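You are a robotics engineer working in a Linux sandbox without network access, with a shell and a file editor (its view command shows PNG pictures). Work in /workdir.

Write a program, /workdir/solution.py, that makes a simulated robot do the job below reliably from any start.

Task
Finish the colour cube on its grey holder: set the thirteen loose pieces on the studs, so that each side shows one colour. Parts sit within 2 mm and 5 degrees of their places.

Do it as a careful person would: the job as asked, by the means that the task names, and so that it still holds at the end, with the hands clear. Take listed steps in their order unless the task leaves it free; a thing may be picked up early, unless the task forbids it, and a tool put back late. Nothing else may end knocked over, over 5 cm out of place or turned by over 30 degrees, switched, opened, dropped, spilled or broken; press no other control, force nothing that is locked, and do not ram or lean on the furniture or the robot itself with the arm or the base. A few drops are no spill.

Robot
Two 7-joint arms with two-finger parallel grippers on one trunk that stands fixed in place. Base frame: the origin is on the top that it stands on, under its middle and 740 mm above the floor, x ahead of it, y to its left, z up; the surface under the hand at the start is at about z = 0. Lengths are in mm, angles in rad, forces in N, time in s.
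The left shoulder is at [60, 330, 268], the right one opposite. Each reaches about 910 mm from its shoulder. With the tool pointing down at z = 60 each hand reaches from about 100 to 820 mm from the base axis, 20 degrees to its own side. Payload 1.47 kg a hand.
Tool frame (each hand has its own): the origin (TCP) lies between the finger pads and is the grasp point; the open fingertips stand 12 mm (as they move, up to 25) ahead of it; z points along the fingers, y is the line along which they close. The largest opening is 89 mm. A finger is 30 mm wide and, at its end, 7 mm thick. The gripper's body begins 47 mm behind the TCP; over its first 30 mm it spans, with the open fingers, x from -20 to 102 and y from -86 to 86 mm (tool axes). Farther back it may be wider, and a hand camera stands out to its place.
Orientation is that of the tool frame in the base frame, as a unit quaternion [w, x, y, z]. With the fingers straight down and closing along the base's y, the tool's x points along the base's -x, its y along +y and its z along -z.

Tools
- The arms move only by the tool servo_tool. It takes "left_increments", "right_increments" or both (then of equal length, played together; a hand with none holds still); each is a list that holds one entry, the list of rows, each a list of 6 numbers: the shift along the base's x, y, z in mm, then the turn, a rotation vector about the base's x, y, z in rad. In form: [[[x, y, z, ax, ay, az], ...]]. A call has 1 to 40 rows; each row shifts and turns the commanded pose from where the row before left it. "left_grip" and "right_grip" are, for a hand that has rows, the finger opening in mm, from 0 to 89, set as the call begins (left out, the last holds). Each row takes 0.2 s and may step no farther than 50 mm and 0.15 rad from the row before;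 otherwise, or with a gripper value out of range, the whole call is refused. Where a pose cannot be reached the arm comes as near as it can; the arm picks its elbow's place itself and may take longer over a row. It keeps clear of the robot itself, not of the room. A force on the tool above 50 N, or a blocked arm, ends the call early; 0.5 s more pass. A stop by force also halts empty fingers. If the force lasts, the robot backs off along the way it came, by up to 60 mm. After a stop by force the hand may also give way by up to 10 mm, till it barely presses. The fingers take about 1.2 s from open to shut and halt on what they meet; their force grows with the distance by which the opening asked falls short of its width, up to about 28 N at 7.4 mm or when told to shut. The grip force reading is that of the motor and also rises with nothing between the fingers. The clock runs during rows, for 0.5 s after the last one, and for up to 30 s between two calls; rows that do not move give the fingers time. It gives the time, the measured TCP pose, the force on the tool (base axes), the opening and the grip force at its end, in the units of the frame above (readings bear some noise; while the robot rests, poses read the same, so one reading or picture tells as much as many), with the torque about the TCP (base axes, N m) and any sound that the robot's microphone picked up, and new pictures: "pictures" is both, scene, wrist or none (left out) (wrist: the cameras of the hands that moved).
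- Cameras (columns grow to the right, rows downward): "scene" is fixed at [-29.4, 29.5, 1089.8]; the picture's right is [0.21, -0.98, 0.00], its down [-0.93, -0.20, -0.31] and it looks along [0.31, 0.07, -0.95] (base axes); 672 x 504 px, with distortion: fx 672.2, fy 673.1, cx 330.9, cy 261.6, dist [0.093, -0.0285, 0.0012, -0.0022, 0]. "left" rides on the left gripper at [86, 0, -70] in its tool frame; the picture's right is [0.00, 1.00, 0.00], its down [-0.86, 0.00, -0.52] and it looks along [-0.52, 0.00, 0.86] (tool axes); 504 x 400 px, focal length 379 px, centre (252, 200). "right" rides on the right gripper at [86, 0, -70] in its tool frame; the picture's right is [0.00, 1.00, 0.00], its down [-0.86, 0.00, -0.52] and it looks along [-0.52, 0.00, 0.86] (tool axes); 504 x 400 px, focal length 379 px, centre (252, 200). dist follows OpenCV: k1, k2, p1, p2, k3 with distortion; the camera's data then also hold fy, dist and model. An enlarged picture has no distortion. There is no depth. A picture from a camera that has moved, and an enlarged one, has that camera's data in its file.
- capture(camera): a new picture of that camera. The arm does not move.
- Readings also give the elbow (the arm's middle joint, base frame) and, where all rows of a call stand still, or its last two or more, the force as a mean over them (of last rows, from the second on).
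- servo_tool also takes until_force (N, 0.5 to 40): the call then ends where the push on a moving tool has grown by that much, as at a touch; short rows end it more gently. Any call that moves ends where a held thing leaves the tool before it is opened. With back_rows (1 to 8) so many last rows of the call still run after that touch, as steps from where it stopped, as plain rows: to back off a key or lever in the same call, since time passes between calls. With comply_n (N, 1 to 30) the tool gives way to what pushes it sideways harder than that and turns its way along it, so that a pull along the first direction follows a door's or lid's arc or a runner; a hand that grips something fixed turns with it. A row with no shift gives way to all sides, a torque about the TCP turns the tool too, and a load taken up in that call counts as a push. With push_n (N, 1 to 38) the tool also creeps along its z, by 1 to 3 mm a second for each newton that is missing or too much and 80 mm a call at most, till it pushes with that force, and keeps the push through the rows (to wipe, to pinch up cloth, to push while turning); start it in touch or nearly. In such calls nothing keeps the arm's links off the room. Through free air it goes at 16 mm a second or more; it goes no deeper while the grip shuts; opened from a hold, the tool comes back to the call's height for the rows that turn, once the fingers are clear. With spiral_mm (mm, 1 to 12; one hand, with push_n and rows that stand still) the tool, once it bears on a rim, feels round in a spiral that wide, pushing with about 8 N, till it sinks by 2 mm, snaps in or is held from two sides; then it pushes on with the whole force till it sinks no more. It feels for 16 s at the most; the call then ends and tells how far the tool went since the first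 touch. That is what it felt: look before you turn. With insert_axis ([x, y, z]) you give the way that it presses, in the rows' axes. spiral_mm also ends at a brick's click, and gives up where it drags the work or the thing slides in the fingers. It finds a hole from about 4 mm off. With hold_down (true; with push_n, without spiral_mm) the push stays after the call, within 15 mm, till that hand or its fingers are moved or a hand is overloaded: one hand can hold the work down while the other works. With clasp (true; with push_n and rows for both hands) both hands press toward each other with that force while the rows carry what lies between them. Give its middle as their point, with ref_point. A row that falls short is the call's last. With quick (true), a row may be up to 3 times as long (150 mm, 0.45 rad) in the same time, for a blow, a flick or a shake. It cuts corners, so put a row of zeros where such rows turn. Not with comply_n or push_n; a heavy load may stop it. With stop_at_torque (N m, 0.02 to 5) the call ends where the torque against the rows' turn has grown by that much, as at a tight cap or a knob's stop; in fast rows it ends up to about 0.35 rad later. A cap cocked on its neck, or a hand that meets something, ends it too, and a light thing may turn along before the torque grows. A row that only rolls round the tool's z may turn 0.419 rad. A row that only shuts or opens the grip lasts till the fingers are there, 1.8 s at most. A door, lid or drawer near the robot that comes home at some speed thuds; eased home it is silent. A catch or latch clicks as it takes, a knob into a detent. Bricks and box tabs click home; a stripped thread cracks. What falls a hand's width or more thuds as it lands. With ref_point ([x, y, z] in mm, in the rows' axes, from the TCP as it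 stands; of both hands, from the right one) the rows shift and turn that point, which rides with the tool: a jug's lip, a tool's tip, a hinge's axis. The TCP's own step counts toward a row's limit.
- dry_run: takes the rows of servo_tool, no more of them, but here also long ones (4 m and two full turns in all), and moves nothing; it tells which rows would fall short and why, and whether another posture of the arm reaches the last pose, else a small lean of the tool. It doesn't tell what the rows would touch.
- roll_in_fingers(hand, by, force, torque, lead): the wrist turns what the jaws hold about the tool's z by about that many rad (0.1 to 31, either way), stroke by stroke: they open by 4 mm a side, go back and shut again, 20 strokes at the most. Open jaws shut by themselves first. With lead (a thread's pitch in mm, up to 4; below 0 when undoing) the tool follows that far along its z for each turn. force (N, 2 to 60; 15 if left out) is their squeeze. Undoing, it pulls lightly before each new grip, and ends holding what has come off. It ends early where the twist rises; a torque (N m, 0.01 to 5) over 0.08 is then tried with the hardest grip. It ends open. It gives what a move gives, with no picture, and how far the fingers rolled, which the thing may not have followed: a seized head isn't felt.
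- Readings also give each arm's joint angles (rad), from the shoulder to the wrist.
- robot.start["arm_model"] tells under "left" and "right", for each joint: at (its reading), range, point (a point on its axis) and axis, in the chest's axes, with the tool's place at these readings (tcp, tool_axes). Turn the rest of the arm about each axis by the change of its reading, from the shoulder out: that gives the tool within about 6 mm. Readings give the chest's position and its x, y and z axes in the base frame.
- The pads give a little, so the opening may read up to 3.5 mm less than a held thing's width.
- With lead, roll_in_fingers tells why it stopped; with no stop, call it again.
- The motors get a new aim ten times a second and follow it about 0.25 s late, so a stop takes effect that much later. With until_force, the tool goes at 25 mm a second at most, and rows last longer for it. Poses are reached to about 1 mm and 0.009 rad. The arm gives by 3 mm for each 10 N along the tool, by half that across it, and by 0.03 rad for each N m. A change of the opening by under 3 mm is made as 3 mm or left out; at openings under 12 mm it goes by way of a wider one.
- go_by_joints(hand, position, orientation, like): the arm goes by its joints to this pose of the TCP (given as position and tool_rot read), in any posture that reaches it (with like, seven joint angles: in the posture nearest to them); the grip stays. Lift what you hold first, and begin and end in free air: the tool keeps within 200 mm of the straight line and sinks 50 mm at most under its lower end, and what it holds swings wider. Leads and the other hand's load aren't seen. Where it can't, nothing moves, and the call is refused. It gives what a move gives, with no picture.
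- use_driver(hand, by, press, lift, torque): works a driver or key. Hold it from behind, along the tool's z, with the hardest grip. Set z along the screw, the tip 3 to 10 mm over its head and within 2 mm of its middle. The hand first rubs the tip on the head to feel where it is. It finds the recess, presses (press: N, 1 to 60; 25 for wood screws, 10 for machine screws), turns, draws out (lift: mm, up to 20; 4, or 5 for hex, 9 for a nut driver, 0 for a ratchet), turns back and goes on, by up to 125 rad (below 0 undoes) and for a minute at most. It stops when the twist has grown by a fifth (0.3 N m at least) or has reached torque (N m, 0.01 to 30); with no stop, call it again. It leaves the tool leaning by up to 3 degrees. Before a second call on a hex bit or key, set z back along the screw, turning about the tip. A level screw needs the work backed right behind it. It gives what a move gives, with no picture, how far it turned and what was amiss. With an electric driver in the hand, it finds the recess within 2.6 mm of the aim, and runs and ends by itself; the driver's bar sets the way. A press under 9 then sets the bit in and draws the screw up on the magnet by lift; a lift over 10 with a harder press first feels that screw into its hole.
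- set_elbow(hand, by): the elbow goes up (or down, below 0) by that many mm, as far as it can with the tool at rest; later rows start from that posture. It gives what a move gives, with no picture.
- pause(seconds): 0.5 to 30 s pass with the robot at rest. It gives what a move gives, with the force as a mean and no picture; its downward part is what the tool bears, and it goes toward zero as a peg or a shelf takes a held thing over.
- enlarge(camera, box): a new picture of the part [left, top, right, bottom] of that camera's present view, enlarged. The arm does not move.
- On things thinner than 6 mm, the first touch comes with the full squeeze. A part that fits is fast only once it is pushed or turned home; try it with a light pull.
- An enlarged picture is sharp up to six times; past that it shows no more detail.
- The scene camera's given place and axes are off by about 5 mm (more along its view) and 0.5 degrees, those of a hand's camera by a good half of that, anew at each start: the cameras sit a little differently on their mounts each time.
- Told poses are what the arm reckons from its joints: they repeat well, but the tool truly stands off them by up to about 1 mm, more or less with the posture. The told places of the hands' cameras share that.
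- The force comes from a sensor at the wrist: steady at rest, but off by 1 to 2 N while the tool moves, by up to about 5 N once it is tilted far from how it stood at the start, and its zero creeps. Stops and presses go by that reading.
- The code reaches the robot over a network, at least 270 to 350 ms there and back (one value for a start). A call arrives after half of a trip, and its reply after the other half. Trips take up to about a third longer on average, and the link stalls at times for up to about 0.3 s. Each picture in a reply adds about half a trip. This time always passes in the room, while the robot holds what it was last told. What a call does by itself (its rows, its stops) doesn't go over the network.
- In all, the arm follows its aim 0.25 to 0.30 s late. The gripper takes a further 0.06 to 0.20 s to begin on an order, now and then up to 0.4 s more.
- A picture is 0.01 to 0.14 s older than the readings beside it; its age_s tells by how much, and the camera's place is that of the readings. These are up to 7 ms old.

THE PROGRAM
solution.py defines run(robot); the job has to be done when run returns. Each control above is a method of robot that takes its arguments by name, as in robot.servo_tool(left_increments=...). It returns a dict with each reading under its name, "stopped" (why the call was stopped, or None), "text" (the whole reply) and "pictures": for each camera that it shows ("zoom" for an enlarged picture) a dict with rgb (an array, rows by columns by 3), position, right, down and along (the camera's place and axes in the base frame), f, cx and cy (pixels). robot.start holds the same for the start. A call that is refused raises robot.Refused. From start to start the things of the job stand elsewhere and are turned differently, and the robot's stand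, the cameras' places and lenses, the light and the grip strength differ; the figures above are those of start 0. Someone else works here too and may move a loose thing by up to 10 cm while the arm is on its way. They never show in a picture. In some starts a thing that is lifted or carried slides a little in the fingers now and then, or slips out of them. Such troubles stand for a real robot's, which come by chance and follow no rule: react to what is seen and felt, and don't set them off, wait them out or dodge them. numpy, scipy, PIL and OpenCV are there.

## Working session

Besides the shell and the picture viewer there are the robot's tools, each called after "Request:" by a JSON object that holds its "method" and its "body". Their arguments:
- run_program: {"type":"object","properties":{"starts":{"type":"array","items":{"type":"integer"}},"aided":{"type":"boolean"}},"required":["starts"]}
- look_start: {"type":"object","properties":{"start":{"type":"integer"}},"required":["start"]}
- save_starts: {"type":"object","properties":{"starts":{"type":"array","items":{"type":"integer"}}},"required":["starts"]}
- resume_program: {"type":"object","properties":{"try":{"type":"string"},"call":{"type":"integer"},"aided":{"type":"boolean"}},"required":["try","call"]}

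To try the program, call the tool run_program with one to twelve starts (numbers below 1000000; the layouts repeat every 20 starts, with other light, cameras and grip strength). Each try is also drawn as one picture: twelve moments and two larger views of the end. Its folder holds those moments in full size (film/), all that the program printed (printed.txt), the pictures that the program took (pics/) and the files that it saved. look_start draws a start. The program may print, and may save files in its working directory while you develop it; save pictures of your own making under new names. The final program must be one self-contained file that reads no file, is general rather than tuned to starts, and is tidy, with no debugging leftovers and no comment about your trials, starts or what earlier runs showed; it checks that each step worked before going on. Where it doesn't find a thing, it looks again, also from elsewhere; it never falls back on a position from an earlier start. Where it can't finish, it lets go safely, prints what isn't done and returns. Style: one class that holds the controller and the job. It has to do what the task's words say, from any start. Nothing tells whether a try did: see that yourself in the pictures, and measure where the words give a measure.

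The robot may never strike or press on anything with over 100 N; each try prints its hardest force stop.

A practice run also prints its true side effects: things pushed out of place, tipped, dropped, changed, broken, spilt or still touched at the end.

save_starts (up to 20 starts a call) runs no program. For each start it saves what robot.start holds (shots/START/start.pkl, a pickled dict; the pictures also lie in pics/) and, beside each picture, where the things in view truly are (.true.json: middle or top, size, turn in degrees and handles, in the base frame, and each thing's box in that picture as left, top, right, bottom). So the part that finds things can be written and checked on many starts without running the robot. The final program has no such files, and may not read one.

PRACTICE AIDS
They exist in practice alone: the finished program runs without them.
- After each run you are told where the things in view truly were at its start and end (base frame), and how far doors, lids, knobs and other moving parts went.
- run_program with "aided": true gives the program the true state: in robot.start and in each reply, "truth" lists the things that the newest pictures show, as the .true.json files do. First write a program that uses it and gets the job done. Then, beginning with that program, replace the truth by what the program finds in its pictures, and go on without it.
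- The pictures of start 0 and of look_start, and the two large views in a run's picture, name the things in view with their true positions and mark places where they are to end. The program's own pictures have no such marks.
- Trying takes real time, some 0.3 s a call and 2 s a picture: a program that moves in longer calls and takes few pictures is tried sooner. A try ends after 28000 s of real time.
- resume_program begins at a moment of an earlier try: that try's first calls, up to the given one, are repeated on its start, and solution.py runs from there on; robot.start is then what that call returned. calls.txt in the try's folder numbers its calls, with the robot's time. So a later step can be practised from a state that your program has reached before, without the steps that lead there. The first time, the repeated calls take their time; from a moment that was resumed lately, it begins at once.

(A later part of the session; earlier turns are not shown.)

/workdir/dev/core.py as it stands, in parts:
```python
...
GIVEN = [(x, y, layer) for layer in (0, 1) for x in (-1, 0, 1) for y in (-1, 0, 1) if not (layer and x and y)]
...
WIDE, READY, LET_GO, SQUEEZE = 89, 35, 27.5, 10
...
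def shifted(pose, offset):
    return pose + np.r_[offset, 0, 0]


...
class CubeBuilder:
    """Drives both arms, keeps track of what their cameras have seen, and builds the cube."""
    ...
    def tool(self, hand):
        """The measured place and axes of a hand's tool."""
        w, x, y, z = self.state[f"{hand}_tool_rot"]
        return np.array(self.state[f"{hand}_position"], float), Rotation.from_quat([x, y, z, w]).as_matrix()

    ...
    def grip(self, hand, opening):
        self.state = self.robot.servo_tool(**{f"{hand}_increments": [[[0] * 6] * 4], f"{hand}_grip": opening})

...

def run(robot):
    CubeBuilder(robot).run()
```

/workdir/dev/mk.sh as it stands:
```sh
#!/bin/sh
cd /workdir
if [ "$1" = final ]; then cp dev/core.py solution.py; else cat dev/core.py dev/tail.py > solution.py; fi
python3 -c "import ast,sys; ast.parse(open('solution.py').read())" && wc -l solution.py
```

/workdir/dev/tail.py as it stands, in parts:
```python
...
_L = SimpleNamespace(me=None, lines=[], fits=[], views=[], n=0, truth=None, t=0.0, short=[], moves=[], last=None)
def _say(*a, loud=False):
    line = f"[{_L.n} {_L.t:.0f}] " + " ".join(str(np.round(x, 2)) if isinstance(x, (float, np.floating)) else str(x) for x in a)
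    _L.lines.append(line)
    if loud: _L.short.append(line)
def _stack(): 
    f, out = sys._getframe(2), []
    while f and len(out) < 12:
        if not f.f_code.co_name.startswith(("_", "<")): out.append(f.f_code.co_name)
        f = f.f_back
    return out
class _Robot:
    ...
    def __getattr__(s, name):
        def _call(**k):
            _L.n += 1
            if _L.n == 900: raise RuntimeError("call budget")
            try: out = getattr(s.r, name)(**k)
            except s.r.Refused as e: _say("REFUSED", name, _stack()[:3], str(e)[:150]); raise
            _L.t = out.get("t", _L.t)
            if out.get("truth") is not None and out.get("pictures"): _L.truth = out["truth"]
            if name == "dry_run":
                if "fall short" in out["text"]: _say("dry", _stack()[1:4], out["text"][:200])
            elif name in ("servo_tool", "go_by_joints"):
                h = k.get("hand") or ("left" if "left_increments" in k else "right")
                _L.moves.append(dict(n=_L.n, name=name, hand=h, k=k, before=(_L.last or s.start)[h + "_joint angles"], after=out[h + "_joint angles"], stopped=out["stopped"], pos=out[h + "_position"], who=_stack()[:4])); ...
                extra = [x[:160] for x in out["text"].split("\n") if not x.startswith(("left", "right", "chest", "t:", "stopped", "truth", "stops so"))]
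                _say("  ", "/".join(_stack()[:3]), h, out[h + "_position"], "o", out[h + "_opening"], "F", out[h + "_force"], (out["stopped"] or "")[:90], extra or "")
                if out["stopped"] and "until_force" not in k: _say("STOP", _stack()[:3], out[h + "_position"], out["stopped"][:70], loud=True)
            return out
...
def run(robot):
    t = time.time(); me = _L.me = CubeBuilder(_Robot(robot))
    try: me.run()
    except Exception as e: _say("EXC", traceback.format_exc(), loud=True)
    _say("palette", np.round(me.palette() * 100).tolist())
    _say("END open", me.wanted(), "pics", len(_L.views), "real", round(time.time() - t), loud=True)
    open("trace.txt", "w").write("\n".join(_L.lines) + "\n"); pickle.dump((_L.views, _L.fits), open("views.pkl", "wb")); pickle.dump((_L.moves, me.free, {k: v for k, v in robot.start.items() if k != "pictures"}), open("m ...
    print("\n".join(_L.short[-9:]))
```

```bash
cd /workdir && python3 - <<'E'
t=open('dev/tail.py').read()
t=t.replace("if _L.n == 900:","if _L.n == 1100:")
t=t.replace("def run(robot):\n    t = time.time()","""_INJECT = 0
_travel = CubeBuilder.travel
def _travel_drop(s, hand, goal, grip=None, then=(), hold=None):
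    if _INJECT and hold is not None and _stack()[0] == "place" and _L.drops < 3 and _L.rng.random() < 0.3:
        _L.drops += 1
        ok = _travel(s, hand, shifted(goal, np.r_[_L.rng.normal(size=2) * _L.rng.choice([2, 15, 35]), 0]), grip, then, hold)
        if ok:
            _say("DROP at", s.tool(hand)[0] - s.cube[hand][0], "built", len(s.built) - len(GIVEN), loud=True); s.grip(hand, 32); s.grip(hand, SQUEEZE)
        return False
    return _travel(s, hand, goal, grip, then, hold)
CubeBuilder.travel = _travel_drop
def run(robot):
    _L.drops = 0; _L.rng = np.random.default_rng(int(robot.start["pictures"]["left"]["rgb"].sum()))
    t = time.time()""")
t=t.replace("_L.short[-9:]","_L.short[-14:]")
open('dev/tail.py','w').write(t)
open('dev/mk.sh','w').write('''#!/bin/sh
cd /workdir
if [ "$1" = final ]; then cp dev/core.py solution.py; else cat dev/core.py dev/tail.py > solution.py; fi
if [ "$1" = inject ]; then sed -i 's/^_INJECT = 0/_INJECT = 1/' solution.py; fi
python3 -c "import ast,sys; ast.parse(open('solution.py').read())" && wc -l solution.py
''')
E
grep -n "def _stack" -A6 dev/tail.py; sh dev/mk.sh inject; grep -n "_INJECT" solution.py
```

```text
11:def _stack(): 
12-    f, out = sys._getframe(2), []
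13-    while f and len(out) < 12:
14-        if not f.f_code.co_name.startswith(("_", "<")): out.append(f.f_code.co_name)
15-        f = f.f_back
16-    return out
17-class _Robot:
1404 solution.py
1385:_INJECT = 1
1388:    if _INJECT and hold is not None and _stack()[0] == "place" and _L.drops < 3 and _L.rng.random() < 0.3:
```

Request:
{"method": "run_program", "body": {"starts": [8,9,11,12,13,16,10,17], "aided": true}}

```text
start 8: the program ran to its end; ended at 1172 s after 618 calls; force stops 0; side effects: none; picture: runs/014_start8/film.png
truly, at the start (base frame, mm): studded piece middle [342.0, 345.0, 17.0], turned 134.0 degrees; studded piece middle [316.0, 126.0, 17.0], turned 89.0 degrees; studded piece middle [444.0, -25.0, 17.0], turned -149.0 degrees; studded piece middle [449.0, 25.0, 17.0], turned -124.0 degrees; plain piece middle [506.0, -27.0, 12.0], turned 8.0 degrees; edge piece middle [404.0, 148.0, 12.0], turned -6.0 degrees; edge piece middle [234.0, -163.0, 12.0], turned 126.0 degrees; edge piece middle [145.0, 18.0, 12.0], turned -54.0 degrees; edge piece middle [331.0, 242.0, 12.0], turned 94.0 degrees; corner piece middle [432.0, 79.0, 12.0], turned 166.0 degrees; corner piece middle [137.0, 116.0, 12.0], turned -11.0 degrees; corner piece middle [162.0, -269.0, 12.0], turned 139.0 degrees; corner piece middle [441.0, 266.0, 12.0], turned -14.0 degrees; tennis ball middle [491.0, 340.0, 33.0], turned 79.0 degrees; cube leaflet middle [633.0, -10.0, 133.0], turned -90.0 degrees
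truly, at the end (base frame, mm): studded piece middle [364.0, 15.0, 59.0], turned -90.0 degrees; studded piece middle [364.0, -35.0, 59.0], turned -90.0 degrees; studded piece middle [314.0, -35.0, 59.0], turned -90.0 degrees; studded piece middle [314.0, 15.0, 59.0], turned -90.0 degrees; plain piece middle [339.0, -10.0, 80.0], turned 180.0 degrees; edge piece middle [364.0, -10.0, 80.0], turned -89.0 degrees; edge piece middle [314.0, -10.0, 80.0], turned -90.0 degrees; edge piece middle [339.0, 15.0, 80.0], turned -90.0 degrees; edge piece middle [339.0, -35.0, 80.0], turned -91.0 degrees; corner piece middle [364.0, 15.0, 80.0], turned -89.0 degrees; corner piece middle [364.0, -35.0, 80.0], turned -90.0 degrees; corner piece middle [314.0, -35.0, 80.0], turned -90.0 degrees; corner piece middle [314.0, 15.0, 80.0], turned -90.0 degrees; tennis ball middle [491.0, 340.0, 33.0], turned 79.0 degrees; fan motor middle [419.0, -590.0, 11.0], turned -90.0 degrees; fan shell middle [297.0, -610.0, 11.0], turned -87.0 degrees
The cube is finished.
[361 699] place (-1, 0, 2) False
[362 700] lose [329.   23.1 148.4] None
[378 739] pick ((-1, 0, 2), 'right', 4, (0, 1.08)) [180.4  53.6  34.6] True [-4.  0. 22.] 0
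[386 757] set_down [ 349.1 -242.9   52. ] True
[396 777] pick ((-1, 0, 2), 'right', 2, None) [ 334.9 -197.1   42.5] False [-4.  0. 30.] 0
[399 785] pick ((-1, 0, 2), 'right', 0, None) [ 335.  -197.2   42.4] False [ 4.  0. 30.] 0
[442 865] pick (None, 'left', 0, (0, 0)) [149.3  22.1  33.8] True [-4.  0. 22.] 0
[448 879] set_down [334.9 144.5  79.4] True
[543 1044] pick ((-1, -1, 2), 'left', 2, None) [ 161.4 -269.5   41.9] None [ 0.  0. 30.] 0
[546 1044] pick ((-1, -1, 2), 'left', 3, None) [ 161.4 -269.5   41.9] None [ 0.  0. 30.] 0
[549 1044] pick ((-1, -1, 2), 'left', 1, None) [ 161.4 -269.5   41.9] None [ 0.  0. 30.] 0
[556 1060] pick ((-1, -1, 2), 'right', 2, (-0.55, -0.55)) [ 171.4 -258.1   36.7] True [ 0.  0. 29.] 0
[562 1071] set_down [ 366.  -170.3   76.8] True
[618 1172] END open [] pics 203 real 977

start 9: the program ran to its end; ended at 1012 s after 537 calls; force stops 0; side effects: none; picture: runs/014_start9/film.png
truly, at the start (base frame, mm): studded piece middle [359.0, 45.0, 17.0], turned 36.0 degrees; studded piece middle [194.0, -336.0, 17.0], turned -58.0 degrees; studded piece middle [417.0, -154.0, 17.0], turned 158.0 degrees; studded piece middle [86.0, -163.0, 17.0], turned -118.0 degrees; plain piece middle [364.0, -299.0, 12.0], turned 111.0 degrees; edge piece middle [268.0, 130.0, 12.0], turned 119.0 degrees; edge piece middle [431.0, 23.0, 12.0], turned 62.0 degrees; edge piece middle [302.0, -292.0, 12.0], turned 149.0 degrees; edge piece middle [149.0, -88.0, 12.0], turned -13.0 degrees; corner piece middle [388.0, -98.0, 12.0], turned -140.0 degrees; corner piece middle [78.0, -68.0, 12.0], turned -56.0 degrees; corner piece middle [188.0, -242.0, 12.0], turned 47.0 degrees; corner piece middle [329.0, -209.0, 12.0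], turned -124.0 degrees; tennis ball middle [514.0, 151.0, 33.0], turned 118.0 degrees; cube leaflet middle [583.0, -155.0, 133.0], turned -91.0 degrees
truly, at the end (base frame, mm): studded piece middle [314.0, -85.0, 59.0], turned -90.0 degrees; studded piece middle [314.0, -135.0, 59.0], turned -90.0 degrees; studded piece middle [264.0, -135.0, 59.0], turned -90.0 degrees; studded piece middle [264.0, -85.0, 59.0], turned -90.0 degrees; plain piece middle [289.0, -110.0, 80.0], turned -90.0 degrees; edge piece middle [314.0, -110.0, 80.0], turned -90.0 degrees; edge piece middle [278.0, 54.0, 12.0], turned 79.0 degrees; edge piece middle [302.0, -292.0, 12.0], turned 149.0 degrees; edge piece middle [331.0, 124.0, 12.0], turned -127.0 degrees; corner piece middle [388.0, -98.0, 12.0], turned -140.0 degrees; corner piece middle [76.0, -66.0, 12.0], turned -51.0 degrees; corner piece middle [188.0, -242.0, 12.0], turned 47.0 degrees; corner piece middle [329.0, -209.0, 12.0], turned -124.0 degrees; tennis ball middle [514.0, 151.0, 33.0], turned 118.0 degrees; cube leaflet middle [584.0, -155.0, 133.0], turned -91.0 degrees
Stopped early: the left arm does not reach its rest.
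Not done: the cells (x, y, layer) [(-1, 0, 2), (0, 1, 2), (0, -1, 2), (1, 1, 2), (1, -1, 2), (-1, -1, 2), (-1, 1, 2)].
[262 487] pick ((-1, 0, 2), 'right', 0, None) [434.   22.4  41.2] False [ 4.  0. 30.] 0
[267 497] pick ((-1, 0, 2), 'left', 3, None) [430.9  22.9  41.9] False [ 0.  0. 30.] 0
[280 525] DROP at [-28.2  -2.1 148.6] built 6
[282 529] place (-1, 0, 2) False
[283 530] lose [ 260.8 -112.2  148.7] None
[338 633] pick (None, 'left', 2, (0, 0)) [ 142.3 -122.2   34.5] True [-4.  0. 22.] 0
[344 646] set_down [286.   50.1  79.7] True
[399 752] pick (None, 'left', 3, (0, 0)) [108.3 -77.9  33.4] True [-4.  0. 22.] 0.3
[407 768] set_down [334.7 121.7  79.1] True
[447 846] pick (None, 'left', 0, (0, 0)) [287.2  54.7  34.1] True [-4.  0. 22.] 0
[453 858] set_down [285.6  47.9  82.2] True
[526 984] pick ((-1, 0, 2), 'left', 4, (0, 1.08)) [285.7  53.5  34.5] True [-4.  0. 22.] 0
[532 998] set_down [228.7  63.6  51.8] True
[537 1010] END open [(-1, 0, 2), (0, 1, 2), (0, -1, 2), (1, 1, 2), (1, -1, 2), (-1, -1, 2), (-1, 1, 2)] pics 226 real 907

start 11: the program ran to its end; ended at 1716 s after 980 calls; force stops 0; side effects: none; picture: runs/014_start11/film.png
truly, at the start (base frame, mm): studded piece middle [350.0, 322.0, 17.0], turned -142.0 degrees; studded piece middle [387.0, -132.0, 17.0], turned -8.0 degrees; studded piece middle [347.0, -228.0, 17.0], turned -82.0 degrees; studded piece middle [160.0, 31.0, 17.0], turned -90.0 degrees; edge piece middle [163.0, 80.0, 12.0], turned -116.0 degrees; edge piece middle [377.0, -82.0, 12.0], turned -85.0 degrees; edge piece middle [276.0, -193.0, 12.0], turned -106.0 degrees; corner piece middle [226.0, 76.0, 12.0], turned -124.0 degrees; corner piece middle [56.0, 180.0, 12.0], turned 147.0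 degrees; corner piece middle [354.0, 44.0, 12.0], turned 124.0 degrees; corner piece middle [355.0, -182.0, 12.0], turned -18.0 degrees; cube leaflet middle [533.0, -60.0, 133.0], turned -90.0 degrees; tennis ball middle [432.0, 244.0, 33.0], turned 92.0 degrees
truly, at the end (base frame, mm): studded piece middle [264.0, -35.0, 59.0], turned -90.0 degrees; studded piece middle [264.0, -85.0, 59.0], turned -90.0 degrees; studded piece middle [214.0, -85.0, 59.0], turned -90.0 degrees; studded piece middle [214.0, -35.0, 59.0], turned -90.0 degrees; plain piece middle [239.0, -60.0, 80.0], turned -1.0 degrees; edge piece middle [264.0, -60.0, 80.0], turned -90.0 degrees; edge piece middle [214.0, -60.0, 80.0], turned -90.0 degrees; edge piece middle [239.0, -35.0, 80.0], turned -90.0 degrees; edge piece middle [239.0, -85.0, 80.0], turned -90.0 degrees; corner piece middle [264.0, -35.0, 80.0], turned -89.0 degrees; corner piece middle [264.0, -85.0, 80.0], turned -90.0 degrees; corner piece middle [214.0, -85.0, 80.0], turned -90.0 degrees; corner piece middle [214.0, -35.0, 80.0], turned -90.0 degrees; tennis ball middle [432.0, 244.0, 33.0], turned 92.0 degrees; cube leaflet middle [533.0, -60.0, 133.0], turned -90.0 degrees
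The cube is finished.
[623 1080] pick (None, 'left', 3, (-0.35, -0.35)) [ 64.9 173.8  31.1] None [-4.  0. 22.] 0
[630 1093] pick (None, 'right', 3, (-0.55, -0.55)) [ 68.2 171.7  36.5] True [ 0.  0. 29.] 0
[636 1106] set_down [ 247.6 -244.1   79.5] True
[723 1253] pick (None, 'left', 3, (0, 0)) [286.3 146.9  34.3] True [-4.  0. 22.] 0
[729 1263] set_down [286.9 145.2  80.4] True
[746 1296] pick ((0, 1, 2), 'left', 4, (0, 1.08)) [280.4 146.5  34.9] True [-4.  0. 22.] 0
[752 1308] set_down [313.1 198.1  52.2] True
[771 1341] inhand (0, 1, 2) 3 (array([0.3, 0.4, 2.5]), -0.9) 1.0 edge [  0.   -3.6 -32.6] yaw -90.0 tilt 1
[790 1377] DROP at [  1.8 -31.7 148.7] built 8
[792 1381] place (0, -1, 2) False
[793 1382] lose [240.9 -91.6 148.4] None
[875 1533] inspect 1 of 1
[902 1578] pick ((1, -1, 2), 'left', 3, None) [ 213.  -258.9   41.7] None [ 0.  0. 30.] 0
[980 1716] END open [] pics 417 real 1453

start 12: the program ran to its end; ended at 1194 s after 641 calls; force stops 0; side effects: none; picture: runs/014_start12/film.png
truly, at the start (base frame, mm): studded piece middle [446.0, 245.0, 17.0], turned -67.0 degrees; studded piece middle [398.0, -132.0, 17.0], turned -7.0 degrees; studded piece middle [453.0, 20.0, 17.0], turned 174.0 degrees; studded piece middle [472.0, 85.0, 17.0], turned -109.0 degrees; plain piece middle [211.0, -233.0, 12.0], turned 128.0 degrees; edge piece middle [278.0, 88.0, 12.0], turned 105.0 degrees; edge piece middle [483.0, -332.0, 12.0], turned -13.0 degrees; edge piece middle [349.0, -189.0, 12.0], turned -163.0 degrees; edge piece middle [110.0, -25.0, 12.0], turned -113.0 degrees; corner piece middle [456.0, -139.0, 12.0], turned -48.0 degrees; corner piece middle [247.0, -4.0, 12.0], turned 130.0 degrees; corner piece middle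 [359.0, 121.0, 12.0], turned 81.0 degrees; corner piece middle [425.0, 165.0, 12.0], turned 149.0 degrees; cube leaflet middle [633.0, 4.0, 133.0], turned -91.0 degrees; tennis ball middle [559.0, 300.0, 33.0], turned 67.0 degrees
truly, at the end (base frame, mm): studded piece middle [364.0, 15.0, 59.0], turned -90.0 degrees; studded piece middle [364.0, -35.0, 59.0], turned -90.0 degrees; studded piece middle [314.0, -35.0, 59.0], turned -90.0 degrees; studded piece middle [314.0, 15.0, 59.0], turned -90.0 degrees; plain piece middle [339.0, -10.0, 80.0], turned -90.0 degrees; edge piece middle [364.0, -10.0, 80.0], turned -90.0 degrees; edge piece middle [314.0, -10.0, 80.0], turned -91.0 degrees; edge piece middle [339.0, 15.0, 80.0], turned -89.0 degrees; edge piece middle [339.0, -35.0, 80.0], turned -90.0 degrees; corner piece middle [364.0, 15.0, 80.0], turned -91.0 degrees; corner piece middle [364.0, -35.0, 80.0], turned -90.0 degrees; corner piece middle [315.0, -35.0, 80.0], turned -90.0 degrees; corner piece middle [314.0, 15.0, 80.0], turned -90.0 degrees; tennis ball middle [559.0, 300.0, 33.0], turned 67.0 degrees; fan motor middle [419.0, -590.0, 11.0], turned -90.0 degrees
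The cube is finished.
[399 749] STOP ['move', 'travel', 'place'] [435.6, -250.9, 85.0] stopped in row 13 (right hand): the held thing left the tool; the comm
[399 749] place (-1, 0, 2) False
[400 750] lose [ 435.4 -250.8  145. ] None
[420 789] STOP ['move', 'travel', 'place'] [435.9, -251.7, 85.1] stopped in row 4 (right hand): the held thing left the tool; the comma
[420 789] place (-1, 0, 2) False
[421 790] lose [ 435.7 -251.6  145. ] None
[480 891] pick ((0, -1, 2), 'right', 1, None) [106.7 -30.1  41.3] None [ 4.  0. 30.] 0
[484 897] pick ((0, -1, 2), 'left', 3, None) [106.7 -30.1  41.3] None [-4.  0. 30.] 0
[493 916] STOP ['move', 'travel', 'place'] [338.8, -37.4, 149.8] stopped in row 13 (right hand): the held thing left the tool; the comm
[493 916] place (0, -1, 2) False
[494 916] lose [338.8 -37.5 149.9] None
[507 947] pick ((0, -1, 2), 'left', 4, (-0.35, 0.87)) [ 409.6 -120.    31.7] True [-4.  0. 22.] 0
[514 967] set_down [280.1 158.5  61. ] True
[641 1194] END open [] pics 204 real 926

start 13: the program ran to its end; ended at 913 s after 493 calls; force stops 0; side effects: none; picture: runs/014_start13/film.png
truly, at the start (base frame, mm): studded piece middle [451.0, 269.0, 17.0], turned -118.0 degrees; studded piece middle [226.0, 52.0, 17.0], turned 9.0 degrees; studded piece middle [212.0, -203.0, 17.0], turned 155.0 degrees; studded piece middle [417.0, 52.0, 17.0], turned 143.0 degrees; plain piece middle [452.0, -97.0, 12.0], turned -161.0 degrees; edge piece middle [427.0, 114.0, 12.0], turned 172.0 degrees; edge piece middle [477.0, 2.0, 12.0], turned -10.0 degrees; edge piece middle [146.0, -215.0, 12.0], turned 166.0 degrees; edge piece middle [373.0, -232.0, 12.0], turned 17.0 degrees; corner piece middle [389.0, -393.0, 12.0],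 turned -101.0 degrees; corner piece middle [176.0, 145.0, 12.0], turned -169.0 degrees; corner piece middle [271.0, -164.0, 12.0], turned -10.0 degrees; corner piece middle [347.0, 80.0, 12.0], turned 16.0 degrees; tennis ball middle [583.0, 214.0, 33.0], turned 99.0 degrees; cube leaflet middle [633.0, -60.0, 133.0], turned -90.0 degrees
truly, at the end (base frame, mm): studded piece middle [364.0, -85.0, 59.0], turned -90.0 degrees; studded piece middle [314.0, -85.0, 59.0], turned -90.0 degrees; studded piece middle [314.0, -35.0, 59.0], turned -90.0 degrees; plain piece middle [339.0, -60.0, 80.0], turned 1.0 degrees; edge piece middle [364.0, -60.0, 80.0], turned -89.0 degrees; edge piece middle [314.0, -60.0, 80.0], turned -90.0 degrees; edge piece middle [339.0, -35.0, 80.0], turned -90.0 degrees; edge piece middle [339.0, -85.0, 80.0], turned -90.0 degrees; corner piece middle [364.0, -34.0, 80.0], turned -90.0 degrees; corner piece middle [364.0, -85.0, 80.0], turned -90.0 degrees; corner piece middle [314.0, -85.0, 80.0], turned -90.0 degrees; corner piece middle [314.0, -35.0, 80.0], turned -90.0 degrees; tennis ball middle [583.0, 214.0, 33.0], turned 99.0 degrees
The cube is finished.
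[268 470] pick ((0, 1, 2), 'left', 3, None) [ 150.5 -216.3   41.9] None [ 4.  0. 30.] 0
[271 470] pick ((0, 1, 2), 'left', 1, None) [ 150.5 -216.3   41.9] None [-4.  0. 30.] 0
[274 470] pick ((0, 1, 2), 'left', 0, None) [ 146.6 -215.4   41.9] None [ 0.  0. 30.] 0
[277 470] pick ((0, 1, 2), 'left', 2, None) [ 146.6 -215.4   41.9] None [ 0.  0. 30.] 0
[284 491] pick ((0, 1, 2), 'right', 2, (-0.55, -0.55)) [ 150.1 -200.6   36.6] True [ 0.  0. 29.] 0
[290 503] set_down [ 319.6 -246.5   76.5] True
[296 516] pick ((0, 1, 2), 'right', 1, None) [ 282.4 -262.7   42.2] None [-4.  0. 30.] 0
[385 676] DROP at [  2.   25.2 148.4] built 11
[387 680] place (-1, -1, 2) False
[388 682] lose [340.6 -34.7 148.5] None
[426 776] inspect 0 of 1
[431 786] pick (None, 'left', 2, (0, 0)) [332.9 -32.4 127.2] True [-4.  0. 22.] 0
[437 800] set_down [335.9 170.4  79.6] True
[493 913] END open [] pics 142 real 742

start 16: the program ran to its end; ended at 981 s after 545 calls; force stops 0; side effects: none; picture: runs/014_start16/film.png
truly, at the start (base frame, mm): studded piece middle [268.0, 138.0, 17.0], turned 115.0 degrees; studded piece middle [214.0, 141.0, 17.0], turned 134.0 degrees; studded piece middle [393.0, -330.0, 17.0], turned -46.0 degrees; studded piece middle [405.0, 190.0, 17.0], turned 110.0 degrees; plain piece middle [355.0, -210.0, 12.0], turned -1.0 degrees; edge piece middle [369.0, 86.0, 12.0], turned -118.0 degrees; edge piece middle [165.0, -284.0, 12.0], turned -148.0 degrees; edge piece middle [424.0, -242.0, 12.0], turned -58.0 degrees; edge piece middle [269.0, -121.0, 12.0], turned -91.0 degrees; corner piece middle [230.0, 53.0, 12.0], turned -173.0 degrees; corner piece middle [479.0, 109.0, 12.0], turned 105.0 degrees; corner piece middle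 [463.0, -53.0, 12.0], turned -20.0 degrees; corner piece middle [181.0, 344.0, 12.0], turned 5.0 degrees; cube leaflet middle [625.0, 22.0, 133.0], turned -92.0 degrees; tennis ball middle [557.0, 316.0, 33.0], turned 98.0 degrees
truly, at the end (base frame, mm): studded piece middle [364.0, 15.0, 59.0], turned -90.0 degrees; studded piece middle [364.0, -35.0, 59.0], turned -90.0 degrees; studded piece middle [314.0, -35.0, 59.0], turned -90.0 degrees; studded piece middle [314.0, 15.0, 59.0], turned -90.0 degrees; plain piece middle [339.0, -10.0, 80.0], turned 180.0 degrees; edge piece middle [364.0, -10.0, 80.0], turned -90.0 degrees; edge piece middle [314.0, -10.0, 80.0], turned -90.0 degrees; edge piece middle [339.0, 15.0, 80.0], turned -90.0 degrees; edge piece middle [339.0, -35.0, 80.0], turned -90.0 degrees; corner piece middle [364.0, 15.0, 80.0], turned -90.0 degrees; corner piece middle [365.0, -35.0, 80.0], turned -90.0 degrees; corner piece middle [314.0, -35.0, 80.0], turned -90.0 degrees; corner piece middle [314.0, 15.0, 80.0], turned -90.0 degrees; tennis ball middle [557.0, 316.0, 33.0], turned 98.0 degrees; fan motor middle [419.0, -590.0, 11.0], turned -90.0 degrees
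The cube is finished.
[265 499] place (0, 0, 2) False
[266 500] lose [324.8  -2.1 147.9] None
[280 527] pick ((0, 0, 2), 'right', 4, (0, 1.08)) [214.3 182.7  34.3] True [-4.  0. 22.] 0
[288 547] set_down [ 349.  -242.3   53.9] True
[335 624] pick ((-1, 0, 2), 'left', 0, None) [ 161.1 -281.7   41.6] None [ 4.  0. 30.] 0
[338 624] pick ((-1, 0, 2), 'left', 2, None) [ 161.1 -281.7   41.6] None [-4.  0. 30.] 0
[341 630] pick ((-1, 0, 2), 'left', 1, None) [ 163.2 -285.1   41.6] None [ 0.  0. 30.] 0
[348 645] pick ((-1, 0, 2), 'right', 1, (-0.55, -0.55)) [ 176.1 -277.2   36.3] True [ 0.  0. 29.] 0
[354 656] set_down [ 365.7 -170.4   75.6] True
[489 877] pick ((-1, 1, 2), 'right', 0, None) [180.9 344.6  42.3] None [ 0.  0. 30.] 0
[492 882] pick ((-1, 1, 2), 'right', 3, None) [180.9 344.6  42.3] None [ 0.  0. 30.] 0
[499 895] pick ((-1, 1, 2), 'left', 3, (-0.55, -0.55)) [196.  345.9  37. ] True [ 0.  0. 29.] 0
[505 906] set_down [365.4 152.6  76.7] True
[545 981] END open [] pics 160 real 802

start 10: the program ran to its end; ended at 2547 s after 1100 calls; force stops 0; side effects: none; picture: runs/014_start10/film.png
truly, at the start (base frame, mm): studded piece middle [126.0, 167.0, 17.0], turned -158.0 degrees; studded piece middle [394.0, -171.0, 17.0], turned 70.0 degrees; studded piece middle [145.0, 62.0, 17.0], turned 99.0 degrees; studded piece middle [276.0, 138.0, 17.0], turned 127.0 degrees; plain piece middle [224.0, 27.0, 12.0], turned -160.0 degrees; edge piece middle [418.0, 251.0, 12.0], turned 97.0 degrees; edge piece middle [225.0, -246.0, 12.0], turned 167.0 degrees; edge piece middle [328.0, -254.0, 12.0], turned 129.0 degrees; edge piece middle [231.0, 375.0, 12.0], turned -9.0 degrees; corner piece middle [195.0, 180.0, 12.0], turned 137.0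 degrees; corner piece middle [167.0, 268.0, 12.0], turned 96.0 degrees; corner piece middle [224.0, -89.0, 12.0], turned 136.0 degrees; corner piece middle [463.0, 1.0, 12.0], turned -165.0 degrees; cube leaflet middle [627.0, -8.0, 133.0], turned -88.0 degrees; tennis ball middle [509.0, 385.0, 33.0], turned 93.0 degrees
truly, at the end (base frame, mm): studded piece middle [364.0, 65.0, 59.0], turned -90.0 degrees; studded piece middle [329.0, -143.0, 14.0], turned 35.0 degrees; studded piece middle [145.0, 62.0, 17.0], turned 99.0 degrees; studded piece middle [314.0, 65.0, 59.0], turned -89.0 degrees; plain piece middle [339.0, 40.0, 80.0], turned 0.0 degrees; edge piece middle [418.0, 251.0, 12.0], turned 97.0 degrees; edge piece middle [225.0, -246.0, 12.0], turned 167.0 degrees; edge piece middle [328.0, -254.0, 12.0], turned 129.0 degrees; edge piece middle [231.0, 375.0, 12.0], turned -9.0 degrees; corner piece middle [195.0, 180.0, 12.0], turned 137.0 degrees; corner piece middle [167.0, 268.0, 12.0], turned 96.0 degrees; corner piece middle [224.0, -89.0, 12.0], turned 136.0 degrees; corner piece middle [492.0, -5.0, 12.0], turned 133.0 degrees; tennis ball middle [509.0, 385.0, 33.0], turned 93.0 degrees; fan motor middle [419.0, -540.0, 11.0], turned -90.0 degrees; fan shell middle [297.0, -560.0, 11.0], turned -87.0 degrees
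Stopped early: call budget.
Not done: the cells (x, y, layer) [(1, -1, 1), (-1, -1, 1), (1, 0, 2), (-1, 0, 2), (0, 1, 2), (0, -1, 2), (1, 1, 2), (1, -1, 2), (-1, -1, 2), (-1, 1, 2)].
[727 1646] inspect 0 of 1
[741 1683] inspect 0 of 1
[753 1719] inspect 0 of 1
[767 1756] inspect 0 of 1
[779 1792] inspect 0 of 1
[793 1830] inspect 0 of 1
[805 1866] inspect 0 of 1
[886 2056] inspect 0 of 1
[921 2132] inspect 0 of 1
[954 2194] inspect 0 of 1
[997 2290] inspect 0 of 1
[1009 2325] inspect 0 of 1
[1084 2497] inspect 0 of 1
[1101 2547] END open [(1, -1, 1), (-1, -1, 1), (1, 0, 2), (-1, 0, 2), (0, 1, 2), (0, -1, 2), (1, 1, 2), (1, -1, 2), (-1, -1, 2), (-1, 1, 2)] pics 474 real 1980

start 17: the program ran to its end; ended at 2499 s after 1101 calls; force stops 0; side effects: none; picture: runs/014_start17/film.png
truly, at the start (base frame, mm): studded piece middle [421.0, 113.0, 17.0], turned 88.0 degrees; studded piece middle [366.0, -350.0, 17.0], turned -49.0 degrees; studded piece middle [402.0, -165.0, 17.0], turned 124.0 degrees; studded piece middle [141.0, -81.0, 17.0], turned -178.0 degrees; plain piece middle [248.0, -61.0, 12.0], turned -86.0 degrees; edge piece middle [300.0, 237.0, 12.0], turned -179.0 degrees; edge piece middle [367.0, -286.0, 12.0], turned 16.0 degrees; edge piece middle [270.0, -218.0, 12.0], turned 116.0 degrees; edge piece middle [227.0, 201.0, 12.0], turned 98.0 degrees; corner piece middle [217.0, -362.0, 12.0], turned 60.0 degrees; corner piece middle [292.0, 83.0, 12.0], turned 31.0 degrees; corner piece middle [158.0, -231.0, 12.0], turned 28.0 degrees; corner piece middle [454.0, 213.0, 12.0], turned 22.0 degrees; cube leaflet middle [621.0, -44.0, 133.0], turned -87.0 degrees
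truly, at the end (base frame, mm): studded piece middle [364.0, -35.0, 59.0], turned -90.0 degrees; studded piece middle [364.0, -35.0, 84.0], turned -90.0 degrees; studded piece middle [402.0, -165.0, 17.0], turned 124.0 degrees; studded piece middle [290.0, -330.0, 17.0], turned 107.0 degrees; plain piece middle [339.0, -60.0, 80.0], turned 90.0 degrees; edge piece middle [300.0, 237.0, 12.0], turned -179.0 degrees; edge piece middle [367.0, -286.0, 12.0], turned 16.0 degrees; edge piece middle [270.0, -218.0, 12.0], turned 116.0 degrees; edge piece middle [227.0, 201.0, 12.0], turned 98.0 degrees; corner piece middle [217.0, -362.0, 12.0], turned 60.0 degrees; corner piece middle [292.0, 83.0, 12.0], turned 31.0 degrees; corner piece middle [158.0, -231.0, 12.0], turned 28.0 degrees; corner piece middle [454.0, 213.0, 12.0], turned 22.0 degrees; tennis ball middle [546.0, 284.0, 33.0], turned 64.0 degrees
Stopped early: call budget.
Not done: the cells (x, y, layer) [(1, -1, 1), (-1, -1, 1), (-1, 1, 1), (1, 0, 2), (-1, 0, 2), (0, 1, 2), (0, -1, 2), (1, 1, 2), (1, -1, 2), (-1, -1, 2), (-1, 1, 2)].
[839 1890] inspect 0 of 1
[853 1921] inspect 0 of 1
[865 1954] inspect 0 of 1
[879 1989] inspect 0 of 1
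[936 2139] inspect 0 of 1
[971 2199] inspect 0 of 1
[1012 2290] inspect 0 of 1
[1026 2319] inspect 0 of 1
[1038 2353] inspect 0 of 1
[1052 2382] inspect 0 of 1
[1064 2411] inspect 0 of 1
[1078 2446] inspect 0 of 1
[1090 2479] inspect 0 of 1
[1102 2498] END open [(1, -1, 1), (-1, -1, 1), (-1, 1, 1), (1, 0, 2), (-1, 0, 2), (0, 1, 2), (0, -1, 2), (1, 1, 2), (1, -1, 2), (-1, -1, 2), (-1, 1, 2)] pics 434 real 2004
```

```bash
cd /workdir && awk -F'[][ ]' '$2>=390 && $2<=424' runs/014_start12/trace.txt | grep -v "   fit\|  wall " | cut -c1-190; echo S9; awk -F'[][ ]' '$2>=255 && $2<=283' runs/014_start9/trace.txt | grep -v "   fit\|  wall " | cut -c1-190;  tail -22 runs/014_start9/trace.txt | cut -c1-190
```

```text
[390 730]    move/travel/check right [403.6, -9.2, 144.7] o 88.7 F [0.4, 0.0, 0.3]  
[391 730] check (1, 0, 2) True edge [-0.   0.3 -0.4] yaw -90.0 tilt 0
[393 739]    move/travel/pick right [480.7, -336.1, 86.1] o 34.3 F [0.1, 0.3, -0.2]  
[394 739]   examine [ 482.  -331.9   11.6] [ 482.4 -333.    11.9] .,.,PP,,UUUU 0.98 edge [0.6 1.  0.1] yaw -13.0 tilt 0
[395 741]    move/pick/handle right [481.6, -337.6, 64.7] o 34.3 F [0.7, 0.2, 0.4]  
[396 742]    move/pick/handle right [481.1, -337.7, 42.0] o 34.3 F [0.3, 0.1, 0.2]  
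[397 745]    grip/pick/handle right [481.0, -337.6, 42.0] o 24.5 F [0.3, -0.1, 0.4]  
[397 745] pick ((-1, 0, 2), 'right', 2, None) [ 481.1 -335.8   41.6] True [-4.  0. 30.] 0
[399 749]    move/travel/place right [435.6, -250.9, 85.0] o 9.2 F [0.3, 0.1, 0.3] stopped in row 13 (right hand): the held thing left the tool; the commanded pose is now th 
[399 749] STOP ['move', 'travel', 'place'] [435.6, -250.9, 85.0] stopped in row 13 (right hand): the held thing left the tool; the comm
[399 749] place (-1, 0, 2) False
[400 750]    move/lose/handle right [435.4, -250.8, 145.0] o 9.2 F [0.4, 0.1, 0.1]  
[400 750] lose [ 435.4 -250.8  145. ] None
[401 752]    move/swing/survey right [435.1, -251.1, 225.2] o 9.2 F [0.4, 0.1, 0.1]  
[402 754]    swing/survey/advance right [499.3, -170.4, 280.0] o 9.2 F [0.5, -0.2, 0.2]  
[403 757]    grip/survey/advance right [499.2, -170.6, 279.6] o 88.4 F [0.3, -0.1, 0.3]  
[405 757]   examine [ 442.6 -267.9   12.5] [ 442.8 -267.5   12.4] .,,,,U 0.94 edge [ 0.2  0.5 -0.4] yaw 45.0 tilt 0
[405 757] observed 7 known 6 of 7 chance 1.98
[406 762]    swing/survey/advance right [499.4, -10.2, 279.9] o 88.4 F [0.3, 0.0, 0.2]  
[408 762]   examine [ 442.8 -267.5   12.4] [ 444.4 -269.4   12. ] ..,.,,,UU 1.0 edge [-1.4  2.4 -0. ] yaw 45.0 tilt 0
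[408 762] observed 7 known 6 of 7 chance 1.84
[409 769]    swing/survey/advance right [418.6, -410.4, 279.9] o 88.4 F [0.6, -0.1, 0.2]  
[411 769]   examine [ 444.4 -269.4   12. ] [ 441.9 -266.3   11.8] ..,.,.,P,UUU 1.0 edge [ 1.1 -0.7  0.2] yaw 45.0 tilt 0
[412 769]   examine [548.  -14.4  12.5] NONE q 0.28 corn [ -92.  -124.6   -0.5] yaw -48.0 tilt 0
[412 769] observed 7 known 7 of 7 chance 1.78
[414 781]    move/travel/pick right [446.0, -269.3, 86.8] o 35.4 F [0.4, 0.1, 0.4]  
[415 781]   examine [ 441.9 -266.3   11.8] [ 442.5 -267.6   12.1] ..,..,.,P,UUUU 1.0 edge [ 0.5  0.6 -0.1] yaw 45.0 tilt 0
[416 782]    move/pick/handle right [447.2, -271.1, 64.8] o 35.4 F [0.3, -0.2, 0.4]  
[417 784]    move/pick/handle right [446.8, -271.5, 41.5] o 35.4 F [0.4, 0.1, 0.5]  
[418 786]    grip/pick/handle right [446.6, -271.4, 41.6] o 24.5 F [0.3, -0.1, 0.7]  
[418 786] pick ((-1, 0, 2), 'right', 0, None) [ 444.8 -269.1   41.8] True [ 4.  0. 30.] 0
[420 789]    move/travel/place right [435.9, -251.7, 85.1] o 10.5 F [0.5, -0.3, 0.1] stopped in row 4 (right hand): the held thing left the tool; the commanded pose is now the 
[420 789] STOP ['move', 'travel', 'place'] [435.9, -251.7, 85.1] stopped in row 4 (right hand): the held thing left the tool; the comma
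[420 789] place (-1, 0, 2) False
[421 790]    move/lose/handle right [435.7, -251.6, 145.0] o 10.5 F [0.3, 0.0, 0.0]  
[421 790] lose [ 435.7 -251.6  145. ] None
[422 792]    move/swing/survey right [435.5, -251.5, 224.7] o 10.5 F [0.4, 0.0, -0.1]  
[423 793]    swing/survey/advance right [338.6, -170.4, 280.2] o 10.5 F [0.5, -0.2, 0.3]  
[424 796]    grip/survey/advance right [338.7, -170.3, 280.2] o 88.7 F [0.6, -0.1, 0.2]  
S9
[256 477]    move/travel/pick right [433.1, 23.1, 86.3] o 34.8 F [0.4, -0.4, -0.2]  
[257 477]   examine [430.5  24.3  11.2] [430.9  22.9  11.9] ,..,...,P,UUUUUU 1.0 edge [0.1 0.1 0.1] yaw 62.0 tilt 0
[258 479]    move/pick/handle right [433.2, 21.9, 65.1] o 34.8 F [0.2, -0.3, 0.1]  
[259 481]    move/pick/handle right [433.8, 22.2, 42.0] o 34.8 F [0.3, -0.3, 0.1]  
[260 483]    grip/pick/handle right [433.6, 22.1, 41.9] o 9.3 F [0.4, -0.1, 0.1]  
[261 485]    grip/pick/handle right [433.6, 22.1, 41.9] o 35.1 F [0.5, -0.4, -0.1]  
[262 487]    move/pick/handle right [433.4, 21.8, 87.2] o 35.1 F [0.6, 0.0, -0.2]  
[262 487] pick ((-1, 0, 2), 'right', 0, None) [434.   22.4  41.2] False [ 4.  0. 30.] 0
[263 488]    move/swing/park right [432.8, 21.4, 224.6] o 35.1 F [0.3, -0.4, -0.3]  
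[264 492]    swing/park/use right [360.4, -330.2, 360.6] o 35.1 F [0.4, -0.1, -0.2]  
[266 497]    move/travel/pick left [430.5, 23.0, 87.4] o 34.5 F [0.6, 0.0, -0.2]  
[267 497]   examine [430.9  22.9  11.9] NONE q 0.0 edge [-41.9 -45.9   0.1] yaw 65.0 tilt 0
[267 497] pick ((-1, 0, 2), 'left', 3, None) [430.9  22.9  41.9] False [ 0.  0. 30.] 0
[268 500]    move/swing/survey left [430.4, 23.0, 224.7] o 34.5 F [0.5, 0.1, -0.6]  
[269 503]    swing/survey/advance left [529.1, 49.7, 279.9] o 34.5 F [0.6, -0.3, -0.5]  
[270 505]    grip/survey/advance left [528.9, 49.8, 280.2] o 88.8 F [0.7, -0.3, -0.5]  
[272 505]   examine [389.3 -22.4  12.6] [388.7 -21.9  12.3] .,,,P,U 0.98 edge [ 0.3 -1.1 -0.3] yaw 65.0 tilt 0
[272 505] observed 7 known 7 of 7 chance 1.58
[274 512]    move/travel/pick left [392.3, -23.0, 87.4] o 35.1 F [0.5, -0.3, 0.1]  
[275 512]   examine [388.7 -21.9  12.3] [389.2 -22.7  12.3] .,,,PP,UU 1.0 edge [-0.2 -0.3 -0.3] yaw 65.0 tilt 0
[276 514]    move/pick/handle left [392.9, -23.8, 65.5] o 35.1 F [0.9, 0.5, -0.7]  
[277 516]    move/pick/handle left [393.0, -24.3, 42.7] o 34.8 F [0.7, -0.3, -0.5]  
[278 518]    grip/pick/handle left [392.9, -24.2, 42.6] o 24.3 F [0.6, -0.2, -0.1]  
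[278 518] pick ((-1, 0, 2), 'left', 2, None) [392.3 -23.6  42.3] True [-4.  0. 30.] 0
[280 525]    move/travel/place left [260.9, -112.3, 148.6] o 24.3 F [0.4, -0.2, -0.6]  
[280 525] DROP at [-28.2  -2.1 148.6] built 6
[281 527]    grip/place/handle left [260.8, -112.2, 148.8] o 32.4 F [0.6, -0.3, -0.7]  ['heard: thud']
[282 529]    grip/place/handle left [260.8, -112.2, 148.7] o 10.5 F [0.3, -0.1, -0.4]  
[282 529] place (-1, 0, 2) False
[283 530]    move/lose/handle left [260.8, -112.2, 148.7] o 10.5 F [0.5, -0.4, -0.6]  
[283 530] lose [ 260.8 -112.2  148.7] None
[537 1010]    wall veto ['swing', 'park', 'use', 'travel']
[537 1010]    wall veto ['swing', 'park', 'use', 'travel']
[537 1010]    wall veto ['swing', 'park', 'use', 'travel']
[537 1010]    wall veto ['swing', 'park', 'use', 'travel']
[537 1010]    wall veto ['swing', 'park', 'use', 'travel']
[537 1010]    wall veto ['swing', 'park', 'use', 'travel']
[537 1010]    wall veto ['swing', 'park', 'use', 'travel']
[537 1010]    wall veto ['swing', 'park', 'use', 'travel']
[537 1010]    wall veto ['swing', 'park', 'withdraw', 'run']
[537 1010]    wall veto ['swing', 'park', 'withdraw', 'run']
[537 1010]    wall veto ['swing', 'park', 'withdraw', 'run']
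[537 1010]    wall veto ['swing', 'park', 'withdraw', 'run']
[537 1010]    wall veto ['swing', 'park', 'withdraw', 'run']
[537 1010]    wall veto ['swing', 'park', 'withdraw', 'run']
[537 1010]    wall veto ['swing', 'park', 'withdraw', 'run']
[537 1010]    wall veto ['swing', 'park', 'withdraw', 'run']
[537 1010]    wall veto ['swing', 'park', 'withdraw', 'run']
[537 1010]    wall veto ['swing', 'park', 'withdraw', 'run']
[537 1010]    wall veto ['swing', 'park', 'withdraw', 'run']
[537 1010]    wall veto ['swing', 'park', 'withdraw', 'run']
[537 1010] palette [[-64.0, -78.0, 12.0], [-136.0, 13.0, -8.0], [-38.0, -29.0, -92.0], [-26.0, 62.0, 48.0], [-69.0, 21.0, -102.0], [0.0, 0.0, 0.0]]
[537 1010] END open [(-1, 0, 2), (0, 1, 2), (0, -1, 2), (1, 1, 2), (1, -1, 2), (-1, -1, 2), (-1, 1, 2)] pics 226 real 907
```

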